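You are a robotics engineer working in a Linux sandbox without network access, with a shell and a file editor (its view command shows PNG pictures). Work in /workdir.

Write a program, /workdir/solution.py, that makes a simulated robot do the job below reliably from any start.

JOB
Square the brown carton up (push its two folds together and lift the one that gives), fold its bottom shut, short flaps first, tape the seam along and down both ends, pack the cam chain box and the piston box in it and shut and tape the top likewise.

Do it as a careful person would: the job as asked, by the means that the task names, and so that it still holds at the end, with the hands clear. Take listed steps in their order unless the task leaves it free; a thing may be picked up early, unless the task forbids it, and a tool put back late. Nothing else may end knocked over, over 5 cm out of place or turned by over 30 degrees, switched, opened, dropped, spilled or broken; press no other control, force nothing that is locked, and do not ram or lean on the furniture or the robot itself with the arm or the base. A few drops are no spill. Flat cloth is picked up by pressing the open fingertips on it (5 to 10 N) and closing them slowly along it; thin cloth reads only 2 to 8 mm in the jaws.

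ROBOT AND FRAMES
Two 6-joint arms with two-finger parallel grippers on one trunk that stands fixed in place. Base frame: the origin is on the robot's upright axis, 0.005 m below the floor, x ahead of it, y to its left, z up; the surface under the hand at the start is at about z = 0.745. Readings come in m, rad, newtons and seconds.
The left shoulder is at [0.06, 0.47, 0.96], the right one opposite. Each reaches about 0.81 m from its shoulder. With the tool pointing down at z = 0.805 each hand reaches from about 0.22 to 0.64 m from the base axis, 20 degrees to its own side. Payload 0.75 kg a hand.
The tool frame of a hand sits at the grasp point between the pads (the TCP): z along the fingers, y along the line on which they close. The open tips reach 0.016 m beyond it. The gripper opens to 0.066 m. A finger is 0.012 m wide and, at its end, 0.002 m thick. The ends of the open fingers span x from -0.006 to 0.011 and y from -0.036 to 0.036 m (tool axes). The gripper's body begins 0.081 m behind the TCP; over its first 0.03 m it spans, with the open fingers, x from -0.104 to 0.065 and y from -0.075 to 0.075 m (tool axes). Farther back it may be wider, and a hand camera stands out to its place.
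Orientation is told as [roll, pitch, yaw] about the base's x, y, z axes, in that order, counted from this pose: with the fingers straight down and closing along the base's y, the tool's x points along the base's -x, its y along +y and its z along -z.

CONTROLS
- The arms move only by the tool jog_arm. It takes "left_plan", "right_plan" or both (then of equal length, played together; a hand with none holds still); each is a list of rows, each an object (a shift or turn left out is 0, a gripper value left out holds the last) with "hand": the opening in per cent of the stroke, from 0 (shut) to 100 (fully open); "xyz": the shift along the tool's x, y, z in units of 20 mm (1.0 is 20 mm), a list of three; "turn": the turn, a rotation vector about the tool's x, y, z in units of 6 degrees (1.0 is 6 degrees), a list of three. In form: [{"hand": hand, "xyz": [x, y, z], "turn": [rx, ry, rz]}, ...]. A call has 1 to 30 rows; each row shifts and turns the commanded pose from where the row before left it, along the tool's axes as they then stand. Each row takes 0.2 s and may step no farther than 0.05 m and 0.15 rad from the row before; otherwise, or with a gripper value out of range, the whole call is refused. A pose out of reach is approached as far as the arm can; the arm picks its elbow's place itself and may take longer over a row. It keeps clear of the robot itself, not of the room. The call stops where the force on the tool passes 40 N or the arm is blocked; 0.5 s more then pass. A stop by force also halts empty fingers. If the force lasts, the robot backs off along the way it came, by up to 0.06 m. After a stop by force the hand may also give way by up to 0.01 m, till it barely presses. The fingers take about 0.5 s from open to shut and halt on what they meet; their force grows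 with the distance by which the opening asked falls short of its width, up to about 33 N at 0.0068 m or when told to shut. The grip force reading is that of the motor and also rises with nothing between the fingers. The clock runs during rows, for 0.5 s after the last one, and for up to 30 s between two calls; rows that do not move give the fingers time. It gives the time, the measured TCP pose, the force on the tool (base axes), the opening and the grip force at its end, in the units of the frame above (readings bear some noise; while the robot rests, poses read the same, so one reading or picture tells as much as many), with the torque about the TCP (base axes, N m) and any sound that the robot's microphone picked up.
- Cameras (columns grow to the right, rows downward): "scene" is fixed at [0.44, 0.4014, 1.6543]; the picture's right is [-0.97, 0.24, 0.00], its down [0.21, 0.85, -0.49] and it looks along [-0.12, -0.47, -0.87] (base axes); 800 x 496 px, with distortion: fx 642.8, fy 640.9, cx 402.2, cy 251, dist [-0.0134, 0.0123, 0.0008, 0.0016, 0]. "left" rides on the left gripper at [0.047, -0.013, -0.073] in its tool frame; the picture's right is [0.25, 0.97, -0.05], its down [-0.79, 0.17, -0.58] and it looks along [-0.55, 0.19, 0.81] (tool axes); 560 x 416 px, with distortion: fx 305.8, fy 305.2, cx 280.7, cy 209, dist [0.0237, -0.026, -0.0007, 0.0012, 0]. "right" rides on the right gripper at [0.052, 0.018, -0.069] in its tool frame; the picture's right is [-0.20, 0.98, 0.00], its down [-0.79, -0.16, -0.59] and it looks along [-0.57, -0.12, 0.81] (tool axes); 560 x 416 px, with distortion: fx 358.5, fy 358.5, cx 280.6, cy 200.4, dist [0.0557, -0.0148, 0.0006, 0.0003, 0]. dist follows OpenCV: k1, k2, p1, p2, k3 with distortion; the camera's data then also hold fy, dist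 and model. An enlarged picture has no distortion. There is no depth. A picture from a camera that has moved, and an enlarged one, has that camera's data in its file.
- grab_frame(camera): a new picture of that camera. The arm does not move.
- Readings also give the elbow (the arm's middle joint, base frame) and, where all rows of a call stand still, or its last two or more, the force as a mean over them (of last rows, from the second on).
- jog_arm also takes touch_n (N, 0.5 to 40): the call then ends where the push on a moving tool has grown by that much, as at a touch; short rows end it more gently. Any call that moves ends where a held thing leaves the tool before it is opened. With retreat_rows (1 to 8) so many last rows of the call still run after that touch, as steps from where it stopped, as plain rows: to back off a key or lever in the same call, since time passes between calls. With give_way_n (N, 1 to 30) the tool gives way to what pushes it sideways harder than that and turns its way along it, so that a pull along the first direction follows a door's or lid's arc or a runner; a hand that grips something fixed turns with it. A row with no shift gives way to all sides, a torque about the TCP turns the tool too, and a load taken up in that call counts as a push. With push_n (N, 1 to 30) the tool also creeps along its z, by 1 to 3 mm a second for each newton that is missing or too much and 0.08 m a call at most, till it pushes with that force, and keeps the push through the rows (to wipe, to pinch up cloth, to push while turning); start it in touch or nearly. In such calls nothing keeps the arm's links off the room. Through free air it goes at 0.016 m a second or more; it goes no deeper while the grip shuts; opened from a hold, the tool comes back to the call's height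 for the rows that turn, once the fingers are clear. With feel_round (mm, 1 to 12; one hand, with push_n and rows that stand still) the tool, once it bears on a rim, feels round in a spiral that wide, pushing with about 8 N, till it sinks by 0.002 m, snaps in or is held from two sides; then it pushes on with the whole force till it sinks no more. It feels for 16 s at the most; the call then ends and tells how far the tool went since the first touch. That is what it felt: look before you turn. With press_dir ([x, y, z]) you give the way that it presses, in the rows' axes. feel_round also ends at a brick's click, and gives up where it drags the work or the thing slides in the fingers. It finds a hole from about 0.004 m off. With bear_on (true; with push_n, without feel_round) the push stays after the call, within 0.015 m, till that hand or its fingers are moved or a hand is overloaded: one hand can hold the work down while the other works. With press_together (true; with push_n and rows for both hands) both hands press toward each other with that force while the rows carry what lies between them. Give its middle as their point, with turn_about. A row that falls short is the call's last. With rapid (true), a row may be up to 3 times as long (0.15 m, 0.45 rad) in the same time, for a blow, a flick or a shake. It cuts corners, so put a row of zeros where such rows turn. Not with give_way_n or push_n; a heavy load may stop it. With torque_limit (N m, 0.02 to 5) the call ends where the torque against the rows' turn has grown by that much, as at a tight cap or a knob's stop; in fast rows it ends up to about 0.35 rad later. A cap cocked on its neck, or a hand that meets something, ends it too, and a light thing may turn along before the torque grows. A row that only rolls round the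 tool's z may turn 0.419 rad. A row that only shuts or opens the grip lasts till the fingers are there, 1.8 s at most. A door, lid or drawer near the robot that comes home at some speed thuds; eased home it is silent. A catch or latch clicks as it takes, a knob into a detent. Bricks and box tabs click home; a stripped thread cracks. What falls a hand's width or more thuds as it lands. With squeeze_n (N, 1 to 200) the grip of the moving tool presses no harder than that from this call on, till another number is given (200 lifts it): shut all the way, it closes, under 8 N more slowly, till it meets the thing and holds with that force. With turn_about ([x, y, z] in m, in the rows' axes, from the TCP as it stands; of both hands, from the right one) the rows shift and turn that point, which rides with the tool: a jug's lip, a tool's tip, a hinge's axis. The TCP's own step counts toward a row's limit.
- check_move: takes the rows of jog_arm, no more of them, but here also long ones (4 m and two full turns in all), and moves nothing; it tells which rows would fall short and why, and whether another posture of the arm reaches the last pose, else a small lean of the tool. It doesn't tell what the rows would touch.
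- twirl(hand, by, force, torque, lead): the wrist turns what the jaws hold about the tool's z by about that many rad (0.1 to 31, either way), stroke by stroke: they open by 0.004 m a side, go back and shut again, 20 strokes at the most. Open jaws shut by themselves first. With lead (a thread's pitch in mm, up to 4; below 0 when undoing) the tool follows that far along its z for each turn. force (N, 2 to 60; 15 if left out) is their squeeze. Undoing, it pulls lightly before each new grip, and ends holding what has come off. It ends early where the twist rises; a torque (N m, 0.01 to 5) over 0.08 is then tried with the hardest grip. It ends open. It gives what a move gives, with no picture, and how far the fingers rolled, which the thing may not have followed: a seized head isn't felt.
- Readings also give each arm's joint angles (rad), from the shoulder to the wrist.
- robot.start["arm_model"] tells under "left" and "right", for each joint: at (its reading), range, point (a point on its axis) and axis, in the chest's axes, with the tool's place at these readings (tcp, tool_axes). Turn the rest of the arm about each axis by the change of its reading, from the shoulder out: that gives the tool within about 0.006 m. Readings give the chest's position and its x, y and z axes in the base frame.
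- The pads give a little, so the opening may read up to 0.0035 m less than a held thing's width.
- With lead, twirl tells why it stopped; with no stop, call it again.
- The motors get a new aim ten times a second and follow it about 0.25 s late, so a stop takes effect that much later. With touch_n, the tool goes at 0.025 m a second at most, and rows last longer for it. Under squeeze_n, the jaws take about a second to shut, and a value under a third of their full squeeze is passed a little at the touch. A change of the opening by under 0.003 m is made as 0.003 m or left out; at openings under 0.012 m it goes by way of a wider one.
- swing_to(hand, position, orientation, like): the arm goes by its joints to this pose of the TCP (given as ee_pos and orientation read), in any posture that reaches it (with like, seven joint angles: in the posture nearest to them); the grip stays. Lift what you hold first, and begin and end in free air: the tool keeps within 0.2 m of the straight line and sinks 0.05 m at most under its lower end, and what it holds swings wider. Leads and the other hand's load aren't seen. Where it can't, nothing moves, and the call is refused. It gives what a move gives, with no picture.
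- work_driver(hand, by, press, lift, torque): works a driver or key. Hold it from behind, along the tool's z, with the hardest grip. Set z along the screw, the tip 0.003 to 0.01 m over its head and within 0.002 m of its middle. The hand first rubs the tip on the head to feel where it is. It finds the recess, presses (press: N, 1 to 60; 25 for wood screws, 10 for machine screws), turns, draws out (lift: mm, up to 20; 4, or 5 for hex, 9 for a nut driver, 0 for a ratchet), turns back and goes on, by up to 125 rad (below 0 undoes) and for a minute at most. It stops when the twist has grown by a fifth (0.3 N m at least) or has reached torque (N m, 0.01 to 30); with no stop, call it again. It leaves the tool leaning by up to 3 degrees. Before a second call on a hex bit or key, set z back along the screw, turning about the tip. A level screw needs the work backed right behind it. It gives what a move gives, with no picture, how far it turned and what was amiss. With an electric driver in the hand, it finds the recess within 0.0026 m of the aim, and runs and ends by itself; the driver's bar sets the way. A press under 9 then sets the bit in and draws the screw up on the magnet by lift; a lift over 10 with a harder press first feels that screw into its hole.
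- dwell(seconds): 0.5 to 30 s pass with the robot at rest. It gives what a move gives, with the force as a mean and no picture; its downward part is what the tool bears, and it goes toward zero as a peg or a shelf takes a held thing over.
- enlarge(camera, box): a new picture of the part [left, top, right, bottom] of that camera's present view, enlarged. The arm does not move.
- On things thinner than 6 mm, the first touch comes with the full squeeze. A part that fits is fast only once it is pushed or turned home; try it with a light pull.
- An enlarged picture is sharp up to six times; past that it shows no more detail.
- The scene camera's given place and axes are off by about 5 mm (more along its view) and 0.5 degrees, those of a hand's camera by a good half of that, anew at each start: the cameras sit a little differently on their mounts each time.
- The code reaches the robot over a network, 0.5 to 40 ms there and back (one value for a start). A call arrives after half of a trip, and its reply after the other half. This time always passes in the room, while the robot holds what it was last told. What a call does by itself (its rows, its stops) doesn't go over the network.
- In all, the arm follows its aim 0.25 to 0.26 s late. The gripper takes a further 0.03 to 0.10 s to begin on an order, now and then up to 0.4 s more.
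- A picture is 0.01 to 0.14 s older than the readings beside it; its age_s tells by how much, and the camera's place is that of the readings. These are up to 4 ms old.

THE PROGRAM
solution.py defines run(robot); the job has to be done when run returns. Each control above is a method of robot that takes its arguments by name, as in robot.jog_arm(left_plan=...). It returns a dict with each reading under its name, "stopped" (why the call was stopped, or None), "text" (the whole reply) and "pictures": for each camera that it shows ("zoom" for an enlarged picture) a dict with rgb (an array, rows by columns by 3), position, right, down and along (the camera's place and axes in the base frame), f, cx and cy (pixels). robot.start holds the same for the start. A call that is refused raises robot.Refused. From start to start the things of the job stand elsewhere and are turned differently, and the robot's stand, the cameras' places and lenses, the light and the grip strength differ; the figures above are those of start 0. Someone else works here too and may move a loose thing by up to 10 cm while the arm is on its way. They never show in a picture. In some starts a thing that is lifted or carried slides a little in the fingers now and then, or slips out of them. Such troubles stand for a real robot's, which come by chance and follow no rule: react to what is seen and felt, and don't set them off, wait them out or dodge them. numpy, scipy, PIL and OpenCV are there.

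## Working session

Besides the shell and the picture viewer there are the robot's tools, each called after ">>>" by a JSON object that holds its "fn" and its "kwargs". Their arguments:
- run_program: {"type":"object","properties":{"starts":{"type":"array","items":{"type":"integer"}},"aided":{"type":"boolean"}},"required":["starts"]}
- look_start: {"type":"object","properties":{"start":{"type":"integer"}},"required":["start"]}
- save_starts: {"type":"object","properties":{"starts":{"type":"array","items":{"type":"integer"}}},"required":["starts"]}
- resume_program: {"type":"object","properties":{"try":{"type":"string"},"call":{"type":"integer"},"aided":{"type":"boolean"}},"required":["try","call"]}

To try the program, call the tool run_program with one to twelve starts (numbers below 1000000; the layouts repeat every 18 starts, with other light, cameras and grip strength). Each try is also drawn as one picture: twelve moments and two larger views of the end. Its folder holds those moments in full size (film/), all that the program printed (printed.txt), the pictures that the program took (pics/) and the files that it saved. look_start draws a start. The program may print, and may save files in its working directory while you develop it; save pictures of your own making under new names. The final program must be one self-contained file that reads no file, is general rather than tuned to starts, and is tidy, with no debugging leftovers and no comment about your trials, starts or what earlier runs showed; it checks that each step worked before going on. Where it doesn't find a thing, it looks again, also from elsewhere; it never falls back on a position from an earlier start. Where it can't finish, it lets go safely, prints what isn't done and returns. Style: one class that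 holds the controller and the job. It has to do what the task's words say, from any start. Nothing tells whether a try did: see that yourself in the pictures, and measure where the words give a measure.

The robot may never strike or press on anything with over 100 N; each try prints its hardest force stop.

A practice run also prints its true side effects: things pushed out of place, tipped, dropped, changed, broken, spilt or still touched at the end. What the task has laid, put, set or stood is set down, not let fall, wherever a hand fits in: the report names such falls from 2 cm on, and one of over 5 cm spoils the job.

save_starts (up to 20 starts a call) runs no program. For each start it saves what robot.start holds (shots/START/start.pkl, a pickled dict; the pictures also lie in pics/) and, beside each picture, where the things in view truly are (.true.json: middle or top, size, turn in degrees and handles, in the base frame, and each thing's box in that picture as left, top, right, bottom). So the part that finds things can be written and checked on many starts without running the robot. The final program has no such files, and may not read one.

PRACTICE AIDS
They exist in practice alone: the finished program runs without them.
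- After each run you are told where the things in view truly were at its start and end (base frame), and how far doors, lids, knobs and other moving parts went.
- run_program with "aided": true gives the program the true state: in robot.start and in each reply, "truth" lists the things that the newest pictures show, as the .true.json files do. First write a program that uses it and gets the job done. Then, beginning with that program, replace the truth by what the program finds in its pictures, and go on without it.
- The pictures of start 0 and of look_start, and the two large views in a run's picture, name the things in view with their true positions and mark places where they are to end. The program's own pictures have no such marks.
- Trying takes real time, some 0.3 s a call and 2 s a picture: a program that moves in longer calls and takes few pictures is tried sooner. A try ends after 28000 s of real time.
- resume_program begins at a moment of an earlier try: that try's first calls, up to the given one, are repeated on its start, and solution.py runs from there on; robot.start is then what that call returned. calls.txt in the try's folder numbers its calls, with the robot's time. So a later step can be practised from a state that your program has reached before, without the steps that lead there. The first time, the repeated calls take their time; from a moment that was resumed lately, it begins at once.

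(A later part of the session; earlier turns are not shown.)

```bash
cd /workdir && ls
```

```text
__pycache__
build.sh
ctl.py
dev.py
dry.py
ed.py
final.py
fit.py
full.py
idf.py
idf2.py
job.py
kin.py
last.py
last.sh
lib.py
mont.py
parts
pics
runs
sfm.py
shots
solution.py
start0
tab.py
view
```

```bash
cd /workdir && cat parts/00_head.py parts/10_motion.py
```

```text
"""Squares up a flat carton, shuts and tapes its bottom, packs two boxes and shuts and tapes its top.

Lengths are in metres. A pose is a pair (position, rotation matrix) in the base frame. The carton's
level axes are u (along its seam, toward the robot's right) and v (across it, away from the robot).
A step that fails raises RuntimeError.
"""
import itertools

import cv2
import numpy as np
from scipy.spatial.transform import Rotation

X, Y, Z = np.eye(3)
DEG = np.pi / 180

# The robot
HANDS = ("left", "right")
SIDE = {"left": 1, "right": -1}
OTHER = {"left": "right", "right": "left"}
SHOULDER = {hand: np.array([0.06, 0.47 * SIDE[hand], 0.96]) for hand in HANDS}
JOINT_SIGN = {"left": np.array([-1, 1, 1, -1, 1, -1]), "right": np.ones(6)}
JOINT_LOW = np.array([-3.054, -1.815, 0.035, -3.054, -1.8326, -3.054])
JOINT_HIGH = np.array([3.054, 1.2217, 3.1067, 3.054, 2.199, 3.054])
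UPPER_ARM = np.array([0.0595, 0, 0.3])
FOREARM = 0.3
WRIST_TO_TCP = 0.1997
JOINT_FRICTION = np.array([3.5, 17, 8.8, 5, 5.2, 5]) * 1e-3  # rad by which a joint stops short
JOINT_SAG = np.array([0, 3.3, 1.9, 10, 6.5, 10]) * 1e-3  # rad per N m of the arm's own weight
JOINT_STIFFNESS = np.array([123, 135, 200, 30, 68, 25])  # N m per rad
TOOL_DOWN = np.diag([-1.0, 1, -1])
FINGERTIP = np.array([0.003, 0, 0.016])
DECK = (np.array([0, 0, 0.81]), np.eye(3), np.array([0.185, 0.6, 0.025]))

# The carton, measured from the middle of its walls
HALF_LENGTH, HALF_WIDTH, HALF_HEIGHT = 0.1235, 0.0885, 0.0535
LONG_WALL, SHORT_WALL, FLAP = 0.24, 0.17, 0.086
FLAP_REACH = 0.137

# The tape gun, in its own axes: x from the handle to the nose, z up from the plate that it lies on
GUN_HALF = np.array([0.1535, 0.0625, 0.029])
GUN_GRIP = np.array([-0.052, -0.0175, -0.002])
GUN_TOE = np.array([0.146, -0.058, -0.029])
GUN_IN_TOOL = np.diag([1.0, -1, -1])
ROLL = np.array([0.0365, 0.009, 0])
ROLLER = np.array([0.141, -0.05, 0])
ROLLER_RADIUS = 0.0125

BOXES = {"cam chain box": np.array([0.106, 0.05, 0.027]), "piston box": np.array([0.072, 0.052, 0.05])}


# ---------------------------------------------------------------------------------- geometry
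def vec(*values):
    return np.array(values, float)


def norm(a):
    return np.linalg.norm(a, axis=-1)


def unit(a):
    return a / np.linalg.norm(a, axis=-1, keepdims=True)


def rot(vector):
    """The rotation matrix of a rotation vector."""
    return cv2.Rodrigues(np.asarray(vector, float))[0]


def rotvec(matrix):
    return Rotation.from_matrix(matrix).as_rotvec()


def wrap(angle):
    return (angle + np.pi) % (2 * np.pi) - np.pi


def level(a):
    return a * vec(1, 1, 0)


def heading(a):
    return np.arctan2(a[1], a[0])


def toward(a, b, degrees):
    """The direction a, turned by so many degrees toward the direction b at right angles to it."""
    return a * np.cos(degrees * DEG) + b * np.sin(degrees * DEG)


def frame(z, x):
    """The rotation with this z axis whose x axis is nearest to x."""
    z = unit(z)
    y = unit(np.cross(z, x))
    return np.column_stack([np.cross(y, z), y, z])


def tip_at(point, rotation):
    """The tool pose that has the fingertips at this point."""
    return point - rotation @ FINGERTIP, rotation


def shifted(pose, shift):
    return pose[0] + shift, pose[1]


def between(a, b, count):
    """So many evenly spaced poses after a, the last one being b."""
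    turn = rotvec(b[1] @ a[1].T)
    return [(a[0] + (b[0] - a[0]) * t, rot(turn * t) @ a[1]) for t in np.arange(1, count + 1) / count]


def steps_between(a, b, step, turn):
    return int(max(norm(b[0] - a[0]) / step, norm(rotvec(b[1] @ a[1].T)) / turn) - 1e-6) + 1


def block_distance(balls, block):
    """How far each ball (x, y, z, radius) is from a block (middle, rotation, half sizes)."""
    middle, rotation, half = block
    out = abs((balls[:, :3] - middle) @ rotation) - half
    return norm(np.maximum(out, 0)) + np.minimum(out.max(1), 0) - balls[:, 3]


# ---------------------------------------------------------------------------------- arm model
def chain(hand, q):
    """The tool's pose, and a point and the axis of every joint."""
    turn = rot(Z * q[0])
    upper = turn @ rot(Y * q[1])
    elbow = SHOULDER[hand] + upper @ UPPER_ARM
    fore = upper @ rot(Y * q[2])
    wrist = elbow + FOREARM * fore[:, 2]
    rolled = fore @ rot(Z * q[3])
    tool = rolled @ rot(Y * q[4]) @ rot(Z * q[5])
    points = np.array([SHOULDER[hand], SHOULDER[hand], elbow, wrist, wrist, wrist])
    axes = np.array([Z, turn[:, 1], turn[:, 1], fore[:, 2], rolled[:, 1], tool[:, 2]])
    return (wrist + WRIST_TO_TCP * tool[:, 2], tool), points, axes


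def forward(hand, q):
    return chain(hand, q)[0]


def jacobian(hand, q):
    (tcp, _), points, axes = chain(hand, q)
    return np.hstack([np.cross(axes, tcp - points), axes]).T


def inverse(hand, pose):
    """The joint angles that give this pose with the elbow up: one set for each way of the wrist."""
    wrist = pose[0] - WRIST_TO_TCP * pose[1][:, 2] - SHOULDER[hand]
    upper, crook = norm(UPPER_ARM), np.arctan2(UPPER_ARM[0], UPPER_ARM[2])
    cosine = (wrist @ wrist - upper ** 2 - FOREARM ** 2) / (2 * upper * FOREARM)
    if abs(cosine) > 0.99:
        return []
    bend = np.arccos(cosine)
    q1, q3 = heading(wrist), bend + crook
    q2 = np.arctan2(norm(wrist[:2]), wrist[2]) - np.arctan2(FOREARM * np.sin(bend), upper + FOREARM * cosine) - crook
    rest = (rot(Z * q1) @ rot(Y * (q2 + q3))).T @ pose[1]
    q4, q5, q6 = heading(rest[:, 2]), np.arccos(np.clip(rest[2, 2], -1, 1)), np.arctan2(rest[2, 1], -rest[2, 0])
    return [vec(q1, q2, q3, q4, q5, q6), vec(q1, q2, q3, wrap(q4 + np.pi), -q5, wrap(q6 + np.pi))]


def weight_torque(hand, q):
    """The torque that the arm's own weight puts on each joint."""
    (_, tool), points, axes = chain(hand, q)
    shoulder, elbow, wrist = points[1:4]
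    masses = vec(0, 0.8, 0.32, 0.41, 0.115, 0.6)
    places = np.array([shoulder, shoulder + 0.69 * (elbow - shoulder), elbow + 0.35 * (wrist - elbow),
                       elbow + 0.84 * (wrist - elbow), wrist + 0.047 * tool[:, 2], wrist + tool @ vec(-0.025, 0, 0.11)])
    moments = np.array([masses[j:] @ (places[j:] - points[j]) for j in range(6)])
    return (axes * np.cross(moments, -9.81 * Z)).sum(1)


def gripper_balls(opening):
    """Balls (x, y, z, radius) in the tool's axes that cover the gripper and its cameras."""
    finger = [(-0.001, 0.001, 0.014, 0.002), (0.007, 0.001, 0.014, 0.002), (-0.003, 0.002, 0.003, 0.005),
              (0.007, 0.002, 0.003, 0.005), (-0.007, 0.004, -0.012, 0.007), (0.008, 0.004, -0.012, 0.007),
              (-0.013, 0.006, -0.03, 0.009), (0.011, 0.006, -0.03, 0.009), (-0.019, 0.009, -0.052, 0.012),
              (0.017, 0.009, -0.052, 0.012), (0, 0.009, -0.07, 0.02)]
    balls = [(x, side * (opening / 2 + y), z, r) for side in (-1, 1) for x, y, z, r in finger]
    balls += [(x, y, -0.096, 0.016) for x in (-0.008, 0.008) for y in np.linspace(-0.062, 0.062, 7)]
    balls += [(-0.02, 0, -0.108, 0.031), (-0.094, 0, -0.112, 0.031), (-0.06, 0, -0.125, 0.016),
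              (0.05, -0.012, -0.071, 0.016), (0.05, 0.012, -0.071, 0.016), (0, 0, -0.15, 0.032), (0, 0, -0.2, 0.04)]
    return np.array(balls)


class CartonPacker:
    """The controller of both arms, their cameras, and the job."""

    def __init__(self, robot):
        self.robot = robot
        self.reply = robot.start
        self.sounds = ""
        self.offset = {hand: np.zeros(6) for hand in HANDS}  # true joint angles less their readings
        self.goal = {hand: self.joints(hand) for hand in HANDS}  # where the joints are meant to be
        self.trend = {hand: np.zeros(6) for hand in HANDS}  # which way each joint last went
        self.command = {hand: self.read_pose(hand) for hand in HANDS}
        self.load = {hand: (0, np.zeros(3)) for hand in HANDS}  # mass held and its place in the tool's axes
        self.held = {hand: np.zeros((0, 4)) for hand in HANDS}  # balls that cover what is held
        self.blocks = {"deck": DECK}  # what the arms keep clear of
        self.random = np.random.default_rng(0)
        self.table = None  # its height
        self.bench_x = None  # how far ahead of the robot the carton is worked on
        self.middle = self.u = self.v = None  # the carton
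        self.gun_in_hand = self.gun_way = None

    # ------------------------------------------------------------------------------ readings
    def take_reply(self, reply):
        self.reply = reply
        self.sounds += " ".join(line for line in reply["text"].splitlines() if "heard" in line)

    def read_pose(self, hand):
        rotation = Rotation.from_euler("xyz", self.reply[hand + "_orientation"]).as_matrix() @ TOOL_DOWN
        return np.array(self.reply[hand + "_ee_pos"]), rotation

    def joints(self, hand):
        """The true joint angles; their rounded readings are refined by the finer reading of the pose."""
        q = np.delete(self.reply[hand + "_joint angles"], 2) * JOINT_SIGN[hand]
        read, model, slope = self.read_pose(hand), forward(hand, q), jacobian(hand, q)
        error = np.r_[read[0] - model[0], rotvec(read[1] @ model[1].T)]
        return q + np.linalg.solve(slope.T @ slope + 1e-3 * np.eye(6), slope.T @ error) + self.offset[hand]

    def pose(self, hand):
        return forward(hand, self.joints(hand))

    def aim(self, hand):
        return forward(hand, self.goal[hand])

    def tip(self, hand):
        position, rotation = self.pose(hand)
        return position + rotation @ FINGERTIP

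    def lag(self, hand):
        """How far the hand is held off its aim."""
        return self.pose(hand)[0] - self.aim(hand)[0]

    def force(self, hand):
        return norm(self.reply[hand + "_wrist_force"])

    def opening(self, hand):
        return self.reply[hand + "_opening"]

    # ------------------------------------------------------------------------------ motion
    def order(self, hand, q):
        """The joint angles to ask for so that the arm comes to rest at q in spite of friction and weight."""
        self.trend[hand] = np.clip(self.trend[hand] + (q - self.goal[hand]) / 0.001, -1, 1)
        self.goal[hand] = q
        mass, place = self.load[hand]
        weight = -9.81 * mass * Z
        torque = jacobian(hand, q).T @ np.r_[weight, np.cross(forward(hand, q)[1] @ place, weight)]
        return (q - self.offset[hand] + JOINT_FRICTION * self.trend[hand]
                - JOINT_SAG * weight_torque(hand, q) - torque / JOINT_STIFFNESS)

    def swing(self, hand, q):
        """Goes to q by the joints. This also fixes the commanded pose that later rows count from."""
        before = self.goal[hand]
        asked = self.order(hand, q)
        position, rotation = forward(hand, asked)
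        try:
            reply = self.robot.swing_to(
                hand=hand, position=position.tolist(), like=np.insert(asked * JOINT_SIGN[hand], 2, 0).tolist(),
                orientation=Rotation.from_matrix(rotation @ TOOL_DOWN).as_euler("xyz").tolist())
        except self.robot.Refused:
            self.goal[hand] = before
            return False
        self.command[hand] = position, rotation
        self.take_reply(reply)
        return not reply["stopped"]

    def anchor(self, hands=HANDS):
        """Makes the place where the hands are their aim."""
        for hand in hands:
            self.goal[hand], self.trend[hand] = self.joints(hand), np.zeros(6)
            self.command[hand] = self.read_pose(hand)
            self.swing(hand, self.goal[hand])

    def play(self, paths, grip=None):
        """Runs the hands together along equally long lists of joint angles."""
        rows = {hand: [] for hand in paths}
        for stage in zip(*paths.values()):
            targets = {hand: forward(hand, self.order(hand, q)) for hand, q in zip(paths, stage)}
            count = max(steps_between(self.command[hand], targets[hand], 0.048, 0.145) for hand in paths)
            for hand in paths:
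                for position, rotation in between(self.command[hand], targets[hand], count):
                    last, axes = self.command[hand]
                    rows[hand].append({"xyz": (axes.T @ (position - last) / 0.02).tolist(),
                                       "turn": (rotvec(axes.T @ rotation) / (6 * DEG)).tolist()})
                    self.command[hand] = position, rotation
        if grip is not None:
            for plan in rows.values():
                plan[0]["hand"] = grip
        for first in range(0, max(map(len, rows.values())), 30):
            self.take_reply(self.robot.jog_arm(**{hand + "_plan": rows[hand][first:first + 30] for hand in paths}))
            reason = self.reply["stopped"]
            if reason:
                self.anchor()
                raise RuntimeError(f"a move was stopped ({reason})")

    def postures(self, hand, pose):
        """The sets of joint angles within the joints' ranges that give this pose."""
        low, high = JOINT_LOW + self.offset[hand] + 0.02, JOINT_HIGH + self.offset[hand] - 0.02
        return [q for q in inverse(hand, pose) if (q > low).all() and (q < high).all()]

    def follow(self, hand, q, poses):
        """The joint angles that lead from q through closely spaced poses, or None if there are none."""
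        path = []
        for pose in poses:
            near = [option for option in self.postures(hand, pose) if abs(option - q).max() < 0.8]
            if not near:
                return None
            q = near[0]
            path.append(q)
        return path

    def entries(self, hand, way):
        """The postures at the first of these poses from which the hand can go on through all of them."""
        poses = [pose for a, b in zip(way, way[1:]) for pose in between(a, b, steps_between(a, b, 0.02, 0.1))]
        return [q for q in self.postures(hand, way[0]) if self.follow(hand, q, poses) is not None]

    def move(self, ways, step=0.02, turn=0.1, grip=None):
        """Moves one hand or both along straight lines through equally long lists of poses."""
        poses = {hand: [self.aim(hand)] for hand in ways}
        for stage in zip(*ways.values()):
            count = max(steps_between(poses[hand][-1], pose, step, turn) for hand, pose in zip(ways, stage))
            for hand, pose in zip(ways, stage):
                poses[hand] += between(poses[hand][-1], pose, count)
        paths = {hand: self.follow(hand, self.goal[hand], poses[hand][1:]) for hand in ways}
        if any(path is None for path in paths.values()):
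            raise RuntimeError("a move leads out of reach")
        self.play(paths, grip)

    def move_to(self, hand, *poses, **how):
        self.move({hand: poses}, **how)

    def move_by(self, hand, shift, **how):
        self.move_to(hand, shifted(self.aim(hand), shift), **how)

    def press_down(self, hands, lag, most=0.025):
        """Lowers the hands till each is held so far above its aim by what it rests on."""
        for _ in range(int(most / 0.002)):
            free = [hand for hand in hands if self.lag(hand)[2] < lag]
            if not free:
                return
            self.move({hand: [shifted(self.aim(hand), -0.002 * Z)] for hand in free})
        raise RuntimeError("there is nothing under the fingers")

    def grip(self, hand, percent, squeeze=200):
        self.take_reply(self.robot.jog_arm(**{hand + "_plan": [{"hand": percent}] + [{}] * 5}, squeeze_n=squeeze))

    def dwell(self, seconds):
        self.take_reply(self.robot.dwell(seconds=seconds))

    # ------------------------------------------------------------------------------ paths through free air
    def arm_balls(self, hand, q):
        """Balls that cover what is held, the gripper and, in the last seven, the forearm."""
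        (position, rotation), points, _ = chain(hand, q)
        tool = np.vstack([self.held[hand], gripper_balls(self.opening(hand))])
        forearm = points[2] + np.outer(np.linspace(0, 0.85, 7), points[3] - points[2])
        return np.vstack([np.c_[position + tool[:, :3] @ rotation.T, tool[:, 3]], np.c_[forearm, np.full(7, 0.04)]])

    def clearances(self, hand, q, other_arm):
        """The arm's distance from each block, from the other arm and from its own column and forearm."""
        balls = self.arm_balls(hand, q)
        tool = balls[:-7]
        gaps = [block_distance(balls, block).min() for block in self.blocks.values()]
        for mine, theirs in ((balls, other_arm), (tool[:-2], balls[-7:-1])):
            gaps.append((norm(mine[:, None, :3] - theirs[:, :3]) - mine[:, None, 3] - theirs[:, 3]).min())
        gaps.append((norm(level(tool[:, :3] - SHOULDER[hand])) - tool[:, 3]).min() - 0.07)
        return np.array(gaps)

    def plan(self, hand, end, margin=0.025):
        """Joint angles between which straight moves lead to the end without touching anything, or None."""
        start, other_arm = self.goal[hand], self.arm_balls(OTHER[hand], self.goal[OTHER[hand]])
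        needed = np.minimum(self.clearances(hand, start, other_arm), self.clearances(hand, end, other_arm))
        needed = np.minimum(needed - 0.003, margin)

        def free(q):
            return (self.clearances(hand, q, other_arm) >= needed).all()

        def linked(a, b):
            shares = self.random.permutation(np.linspace(0, 1, int(abs(b - a).max() / 0.05) + 2))
            return all(free(a + (b - a) * share) for share in shares)

        def raised(q, spread):
            q = q - vec(0, 0.3, 0.1, 0, 0, 0) * self.random.uniform(0, 2) + self.random.normal(0, spread, 6)
            return np.clip(q, JOINT_LOW + vec(0.2, 0.2, 0.5, 0.2, 0.2, 0.2), JOINT_HIGH - 0.2)

        if linked(start, end):
            return [end]
        for spread in np.linspace(0.05, 0.8, 400):
            a, b = raised(start, spread), raised(end, spread)
            if free(a) and free(b) and linked(start, a) and linked(b, end) and linked(a, b):
                return [a, end] if linked(a, end) else [b, end] if linked(start, b) else [a, b, end]
        return None

    def travel(self, hand, way, grip=None, wrist=0):
        """Goes through free air to the first pose of a way; wrist, if given, is the sign of the wrist's bend."""
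        options = [q for q in self.entries(hand, way) if q[4] * wrist >= 0]
        options.sort(key=lambda q: abs(q - self.goal[hand]).sum() + 0.3 * abs(q[3:]).sum())
        corners = next(filter(None, (self.plan(hand, q) for q in options)), None)
        if corners is None:
            raise RuntimeError(f"the {hand} hand has no way to {way[0][0].round(2)}")
        path = [self.goal[hand]]
        for corner in corners:
            for q in np.linspace(path[-1], corner, int(abs(corner - path[-1]).max()) + 2)[1:]:
                if q[4] * path[-1][4] < 0 or min(abs(q[4]), abs(path[-1][4])) < 0.2:  # rows can't cross a straight wrist
                    self.play({hand: path[1:]})
                    self.swing(hand, q)
                    path = [self.goal[hand]]
                change = abs(q - path[-1])
                path += list(np.linspace(path[-1], q, int(np.ceil(max(change[:3].sum() / 0.09, change[3:].sum() / 0.13))) + 1)[1:])
        self.play({hand: path[1:]})
        if abs(self.joints(hand) - self.goal[hand]).max() > 0.04 and not self.swing(hand, self.goal[hand]):
            self.anchor([hand])
            raise RuntimeError(f"the {hand} hand did not get where it should")
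        if grip is not None:
            self.grip(hand, grip)
```

```bash
cd /workdir && cat parts/20_vision.py parts/30_job.py
```

```text
    def place_carton(self, middle, u, posture):
        """Notes where the carton is and how much room it takes."""
        self.middle, self.u, self.v = middle, u, np.cross(Z, u)
        length, width, top = {"flat": (0.21, FLAP_REACH, 0.014), "lying": (HALF_LENGTH, FLAP_REACH, HALF_WIDTH),
                              "shut": (HALF_LENGTH, HALF_WIDTH, HALF_HEIGHT)}.get(posture, (HALF_LENGTH, HALF_WIDTH, FLAP_REACH))
        centre = level(middle) + self.table * Z + (SHORT_WALL / 2 * u if posture == "flat" else 0)
        self.blocks["carton"] = centre, rot(Z * heading(u)), vec(length, width, middle[2] + top - self.table)

    # ------------------------------------------------------------------------------ the boxes
    def box_grasp(self, name, leans):
        """The left hand's way down to a box, leaning along it by the first of these angles that reaches, or None."""
        middle, rotation, half = self.blocks[name]
        tcp = level(middle) + (self.table + half[2] + 0.009) * Z
        outward = rotation[:, 0] * np.sign(rotation[:, 0] @ (tcp - SHOULDER["left"]))
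        for lean, along in itertools.product(leans, (outward, -outward)):
            grasp = tcp, frame(toward(-Z, along, lean), -along)
            way = [shifted(grasp, -0.09 * grasp[1][:, 2]), grasp]
            if self.entries("left", way):
                return way
        return None

    def pick_box(self, name, leans):
        way = self.box_grasp(name, leans)
        self.travel("left", way, grip=100)
        self.move_to("left", way[1])
        self.grip("left", 0, squeeze=10)
        half = self.blocks.pop(name)[2]
        self.held["left"] = np.array([[x, 0, 0.009, norm(half[1:])] for x in (-0.03, 0, 0.03)])
        self.move_to("left", way[0])
        return half

    def release_box(self):
        self.grip("left", 100)
        self.held["left"] = np.zeros((0, 4))

    def park_boxes(self):
        """Sets the boxes aside, out of the room that the carton and the hands need."""
        for name, ahead in (("piston box", 0.155), ("cam chain box", 0.07)):
            half = self.pick_box(name, (18, 30, 42))
            lean = np.arccos(-self.aim("left")[1][2, 2]) / DEG
            block = vec(self.bench_x + ahead, 0.24, self.table + half[2]), rot(-90 * DEG * Z), half
            down = block[0] + 0.009 * Z, frame(toward(-Z, -Y, lean), Y)
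            self.travel("left", [shifted(down, 0.1 * Z), down])
            self.move_to("left", down, step=0.012)
            self.release_box()
            self.blocks[name] = block
            self.move_by("left", 0.1 * Z)

    def pack(self, name, lean):
        """Lays a box along one side of the carton's floor, clear of where the short flaps swing.

        The gripper's body is nearly as wide as the carton, so it stays in the middle and the hand leans.
        """
        half = self.pick_box(name, (18,))
        rotation = rot(lean * DEG * self.u) @ frame(toward(-Z, self.u, 18), -self.u)
        height = 0.008 + (half[2] + 0.009) * np.cos(lean * DEG) + half[1] * abs(np.sin(lean * DEG))
        down = level(self.middle) + 0.0955 * (rotation[:, 2] @ self.v) * self.v + (self.table + height) * Z, rotation
        over = shifted(down, 0.205 * Z)
        self.travel("left", [over, down])
        self.move_to("left", down, step=0.01)
        self.release_box()
        self.move_to("left", over, step=0.012)

    # ------------------------------------------------------------------------------ squaring up
    def drag_flat(self):
        """Slides the flat carton under both hands' fingertips to where both can reach its folds."""
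        target = vec(self.bench_x, 0.01, self.table)
        turn = wrap(-90 * DEG - heading(self.u))
        presses = {"left": -0.095 * self.u - 0.04 * self.v + 0.006 * Z, "right": 0.17 * self.u + 0.012 * Z}
        ways = {}
        for hand, press in presses.items():
            points = [self.middle + (target - self.middle) * t + rot(Z * turn * t * t) @ press for t in np.linspace(0, 1, 7)]
            points = [points[0] + 0.07 * Z, *points, points[-1] + 0.07 * Z]
            outward = unit(level(points[0] - SHOULDER[hand]))
            for lean in (15, 30, 45, 55):
                ways[hand] = [tip_at(point, frame(toward(-Z, outward, lean), -outward)) for point in points]
                if self.entries(hand, ways[hand]):
                    break
            self.travel(hand, ways[hand], grip=0)
        self.move({hand: way[1:2] for hand, way in ways.items()}, step=0.008)
        self.press_down(HANDS, 0.004)
        deeper = {hand: self.aim(hand)[0] - ways[hand][1][0] for hand in HANDS}
        self.move({hand: [shifted(pose, deeper[hand]) for pose in ways[hand][2:]] for hand in HANDS}, step=0.008)
        self.place_carton(target, -Y, "flat")

    def open_folds(self):
        """Pushes the two folds together and lifts the right one along its arc till the walls stand upright."""
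        floor, u, v = self.middle, self.u, self.v
        rotation = {hand: frame(toward(-Z, SIDE[hand] * u, 45), -v) for hand in HANDS}

        def left_fold(gap, height):
            return tip_at(floor - (LONG_WALL / 2 + gap) * u + height * Z, rotation["left"])

        def right_fold(angle, push):
            diagonal = LONG_WALL * u + SHORT_WALL * toward(u, Z, angle)
            return tip_at(floor - LONG_WALL / 2 * u + diagonal - push * unit(diagonal) + 0.005 * Z, rotation["right"])

        beside = {"left": left_fold(0.018, 0.0035), "right": right_fold(2, -0.02)}
        self.travel("left", [shifted(beside["left"], 0.07 * Z), beside["left"]], grip=0)
        self.travel("right", [shifted(beside["right"], 0.07 * Z), beside["right"], right_fold(90, 0.01)], grip=0)
        self.move({hand: [shifted(beside[hand], 0.01 * (Z - SIDE[hand] * u))] for hand in HANDS}, step=0.01)
        self.move({"left": [beside["left"], left_fold(-0.005, 0.0035)], "right": [beside["right"], right_fold(2, 0)]}, step=0.004)
        push = 0.006
        for angle in (2, 2, 3, 4, 5, 7, 10, 14, 20, 30):  # pushes hard, but short of the arms' force stop
            self.move_to("right", right_fold(angle, push), step=0.004)
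            spare = 28 - max(map(self.force, HANDS))
            push = min(push + np.clip(spare / 2000, -0.004, 0.005), np.interp(angle, (10, 30), (0.028, 0.015)))
        self.move_to("right", *[right_fold(angle, 0.01) for angle in (45, 60, 75, 90)], step=0.008)
        self.place_carton(floor + HALF_WIDTH * Z, u, "lying")

    def set_creases(self):
        """Leans the walls well past upright, so that they do not spring back flat."""
        floor, u, v = self.middle - HALF_WIDTH * Z, self.u, self.v

        def on_top(angle, press):
            return tip_at(floor - 0.06 * u + SHORT_WALL * toward(u, Z, angle) + (0.007 - press) * Z, frame(toward(-Z, u, 37), -v))

        self.move_by("left", 0.05 * Z - 0.04 * u)
        self.travel("left", [on_top(94, -0.04), on_top(94, 0), on_top(130, 0)])
        self.move_to("left", on_top(94, 0.005), step=0.008)
        self.move_by("right", -0.06 * self.aim("right")[1][:, 2], step=0.01)
        self.move_to("left", *[on_top(angle, 0.004) for angle in (105, 115, 123, 130)], step=0.008)
        self.dwell(3)
        self.move_to("left", *[on_top(angle, 0.003) for angle in (123, 115, 105, 92)], step=0.008)
        self.move_by("left", 0.05 * Z, step=0.008)

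    # ------------------------------------------------------------------------------ turning the carton
    def work_place(self):
        """Where the carton is shut, and its heading: askew, so that each hand has a side and an end to itself."""
        span = (0.35, 0.4)
        return vec(self.bench_x, np.interp(self.bench_x, span, (-0.04, -0.02)), 0), np.interp(self.bench_x, span, (-58, -52)) * DEG

    def carry(self, stations):
        """Clamps the carton's ends between the open hands and takes it through (grip point, heading, roll)."""

        def clamp(hand, point, yaw, roll, press=0.008):
            inward = SIDE[hand] * rot(Z * yaw) @ X
            dip = np.interp(point[2], (0.81, 0.9), (35, 0)) * (1 - abs(roll) / 90)
            rotation = rot(-SIDE[hand] * inward * roll * DEG) @ frame(toward(inward, -Z, dip), -SIDE[hand] * Z)
            return tip_at(point - inward * (HALF_LENGTH + 0.006 * np.sin(dip * DEG) - press), rotation)

        ways = {}
        for hand in ("right", "left"):
            before, after = clamp(hand, *stations[0], -0.035), clamp(hand, *stations[-1], -0.012)
            ways[hand] = [shifted(before, 0.03 * Z), clamp(hand, *stations[0], -0.012), *[clamp(hand, *station) for station in stations],
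                          after, shifted(after, 0.04 * Z - 0.025 * after[1][:, 2])]
            self.travel(hand, ways[hand], grip=100)
        self.move({hand: way[1:3] for hand, way in ways.items()}, step=0.005)
        self.move({hand: way[3:-2] for hand, way in ways.items()}, step=0.008, turn=0.08)
        self.move({hand: way[-2:] for hand, way in ways.items()}, step=0.006)

    def quarter_turn(self, lying, standing, roll, along):
        """The stations from lying on a long wall to standing; both are given as (middle, heading).

        The hands start at this roll and end level; along says how far from the walls' middle they hold.
        """
        high, stations = (self.table + 0.2) * Z, []
        for (middle, yaw), turned, lifted in [(lying, 0, False), *[(lying, t, True) for t in np.linspace(0, 1, 10)],
                                              *[((lying[0] + (standing[0] - lying[0]) * t, lying[1] + (standing[1] - lying[1]) * t), 1, True)
                                                for t in np.linspace(0.2, 1, 5)], (standing, 1, False)]:
            point = middle + rot(Z * yaw) @ rot(X * roll * turned * DEG) @ vec(0, -along, 0.008)
            stations.append((level(point) + high if lifted else point, yaw, roll * (1 - turned)))
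        return stations

    def stand_up(self, posture):
        """Turns the lying carton so that the flaps that face the robot point up, and sets it at the work place."""
        place, yaw = self.work_place()
        height, along = (FLAP_REACH, 0) if posture == "bottom up" else (HALF_HEIGHT, 0.025)
        standing = place + (self.table + height) * Z, yaw
        self.carry(self.quarter_turn((self.middle, heading(self.u)), standing, -90, along))
        self.place_carton(standing[0], rot(Z * yaw) @ X, posture)

    def lay_down(self):
        """Lays the carton that stands bottom up on a long wall, its open top toward the robot."""
        lying = vec(self.bench_x + 0.015, 0, self.table + HALF_WIDTH), -90 * DEG
        self.carry(self.quarter_turn(lying, (self.middle, heading(self.u)), 90, 0.01)[::-1])
        self.place_carton(lying[0], -Y, "lying")

    # ------------------------------------------------------------------------------ flaps
    def on_flap(self, inward, hinge, angle, radius, rotation):
        """The pose with the fingertips on the outside of a flap that is folded by this angle."""
        return tip_at(self.middle + hinge + radius * toward(Z, inward, angle) + 0.003 * toward(-inward, Z, angle), rotation)

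    def on_lid(self, along, across, height, rotation):
        return tip_at(self.middle + along * self.u + across * self.v + (HALF_HEIGHT + height) * Z, rotation)

    def fold_short_flaps(self):
        """Folds both at once, so that the pushes cancel, and far past level, since card springs back."""

        def push(hand, angle, radius=0.05):
            inward = SIDE[hand] * self.u
            rotation = frame(toward(inward, -Z, np.interp(angle, (0, 150), (58, 78))), -self.u)
            return self.on_flap(inward, 0.047 * Z - 0.1215 * inward, angle, radius, rotation)

        ways = {hand: [push(hand, -30, 0.06)] + [push(hand, angle) for angle in np.linspace(0, 150, 12)] for hand in HANDS}
        for hand in HANDS:
            self.travel(hand, ways[hand], grip=100)
        self.move(ways, step=0.007)
        self.dwell(25)
        self.move({hand: way[-2:5:-1] + [shifted(way[6], 0.075 * Z)] for hand, way in ways.items()}, step=0.01)

    def fold_long_flaps(self):
        """Folds both at once and leaves the left hand holding them down, a finger on each."""
        u, v = self.u, self.v
        rotation = {"left": frame(0.45 * u - 0.5 * v - 0.75 * Z, -Z), "right": frame(toward(v, -Z, 38), -Z)}
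        along = {"left": -0.01, "right": 0.005}
        ways = {hand: [self.on_flap(-SIDE[hand] * v, 0.05 * Z + SIDE[hand] * 0.087 * v + along[hand] * u, angle, 0.06, rotation[hand])
                       for angle in (-35, *np.linspace(-10, 91, 8))] for hand in HANDS}
        self.travel("left", ways["left"], grip=0)
        self.travel("right", ways["right"], grip=100)
        self.move(ways, step=0.007)
        self.dwell(25)
        astride = frame(toward(-Z, toward(u, -v, 25), 45), -Z)
        self.move_to("left", *ways["left"][-2:3:-1], step=0.01)
        self.move_to("left", self.on_lid(-0.085, 0.04, 0.09, astride))
        self.move_to("left", self.on_lid(-0.085, 0.015, 0.075, astride), grip=100, step=0.005)
        self.move_to("left", self.on_lid(-0.085, 0, 0.03, astride), self.on_lid(-0.085, 0, -0.018, astride), step=0.006)
        self.move_by("right", 0.05 * Z - 0.03 * v + 0.02 * u)
        self.place_carton(self.middle, u, "shut")

    # ------------------------------------------------------------------------------ tape
    def gun_rotation(self, ahead, lean):
        """The hand's rotation with the gun nose down, its handle leaning so many degrees ahead."""
        return frame(np.cross(Z, ahead), toward(-Z, -ahead, lean)) @ self.gun_in_hand[1].T

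    def take_gun(self):
        """Takes the gun by its handle and stands it up on its nose; lifted level it would turn in the jaws."""
        middle, axes, _ = self.blocks["gun"]
        tcp = middle + axes @ GUN_GRIP
        aside = unit(level(tcp - SHOULDER["right"])) * (8 * DEG + self.offset["right"][3])  # spares the forearm's stop
        grasp = tcp, rot(aside) @ axes @ GUN_IN_TOOL
        inside = (rot(Y * (aside @ axes[:, 1])) @ GUN_IN_TOOL).T
        self.gun_in_hand = -inside @ GUN_GRIP, inside
        toe = inside @ (GUN_TOE - GUN_GRIP)
        pivot = level(tcp + grasp[1] @ toe) + (self.table + 0.002) * Z
        upright = pivot, self.gun_rotation(rot(Z * 130 * DEG) @ unit(level(pivot - SHOULDER["right"])), 35)
        way = [grasp] + [(pivot - rotation @ toe, rotation) for _, rotation in between(grasp, upright, 10)]
        self.travel("right", [shifted(grasp, 0.08 * Z), *way], grip=80, wrist=-1)
        self.move_to("right", grasp)
        self.grip("right", 0)
        self.gun_way = way
        self.gun_home = self.blocks.pop("gun")
        self.move_to("right", *way[1:])
        self.load["right"] = 0.26, inside @ (0.02 * X - GUN_GRIP)
        cover = [(ROLL, 0.06), (ROLLER, 0.03), (vec(0.09, -0.03, 0), 0.035), (GUN_GRIP - 0.05 * X, 0.025), (GUN_GRIP - 0.09 * X, 0.025)]
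        self.held["right"] = np.array([[*inside @ (place - GUN_GRIP), radius] for place, radius in cover])
        self.move_by("right", 0.08 * Z)

    def put_gun_back(self):
        way = self.gun_way[::-1]
        self.travel("right", [shifted(way[0], 0.08 * Z), *way], wrist=-1)
        self.move_to("right", way[0], step=0.01)
        self.load["right"], self.held["right"] = (0, np.zeros(3)), np.zeros((0, 4))
        self.move_to("right", *way[1:])
        self.grip("right", 80)
        self.gun_way, self.blocks["gun"] = None, self.gun_home
        self.move_by("right", 0.08 * Z)

    def rolling(self, along, down, facing, lean, force=0, gap=0):
        """The pose with the gun's roller pressing with this force on the carton's outline along the seam.

        The point lies so far along u from the middle and down from the lid. The surface there faces so many
        degrees from up toward -u, the way that the gun goes. Arm and grip give, so the aim lies beyond it.
        """
        normal, soft = toward(Z, -self.u, facing), toward(self.u, Z, lean)
        give = force * (normal / 500 + soft * (soft @ normal) / 280)
        roller = self.middle + along * self.u + (HALF_HEIGHT - down) * Z + (ROLLER_RADIUS + gap) * normal - give
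        rotation = self.gun_rotation(-self.u, lean)
        return roller - rotation @ (self.gun_in_hand[0] + self.gun_in_hand[1] @ ROLLER), rotation

    def tape_seam(self):
        """Runs the tape up the far end, along the seam and down the near end, and cuts it there."""
        u, v, end, rolling = self.u, self.v, HALF_LENGTH, self.rolling
        show = rolling(0.09, 0, 0, 0, gap=0.035)
        reach = [show, rolling(end, 0, -60, -25, gap=0.03), rolling(end, 0.055, -90, -40, gap=0.012)]
        up = [rolling(end, 0.055, -90, -40, 5), rolling(end, 0.005, -90, -40, 5)]
        first_third = [rolling(end, 0, -45, -20, 4), rolling(end, 0, 0, 0, 4), rolling(0.02, 0, 0, 15, 4)]
        second_third = [rolling(-0.06, 0, 0, 35, 4)]
        rest = [rolling(-end, 0, 0, 48, 3), *[rolling(-end, 0, facing, 50, 2) for facing in (30, 60, 90)],
                rolling(-end, 0.01, 90, 50, 4), rolling(-end, 0.08, 90, 48, 4)]
        cut = rolling(-end, 0.08, 90, 30, 3)
        away = [rolling(-end, 0.07, 90, 30, gap=0.025), rolling(-end, 0, 70, 30, gap=0.06)]
        self.travel("right", reach + up + first_third + second_third + rest + [cut] + away, wrist=-1)
        self.find_roller()
        self.move_to("right", *reach[1:], step=0.012)
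        self.move_to("right", *up, step=0.005)
        self.move_to("right", *first_third, step=0.005)
        beside = frame(0.4 * u - 0.55 * v - 0.75 * Z, -Z)
        self.move_by("left", 0.05 * Z)
        self.move_to("left", shifted(self.aim("left"), 0.1 * v - 0.02 * u), self.on_lid(-0.04, 0.1, 0.035, beside), grip=0)
        self.move_to("right", *second_third, step=0.005)
        self.move_to("left", self.on_lid(0.03, 0.052, 0.025, beside))
        self.move_to("left", self.on_lid(0.03, 0.052, -0.018, beside), step=0.006)
        self.move_to("right", *rest, step=0.004)
        self.move_to("right", cut, turn=0.03)
        self.move_to("right", *away, step=0.008)
        self.move_by("left", 0.05 * Z)
```

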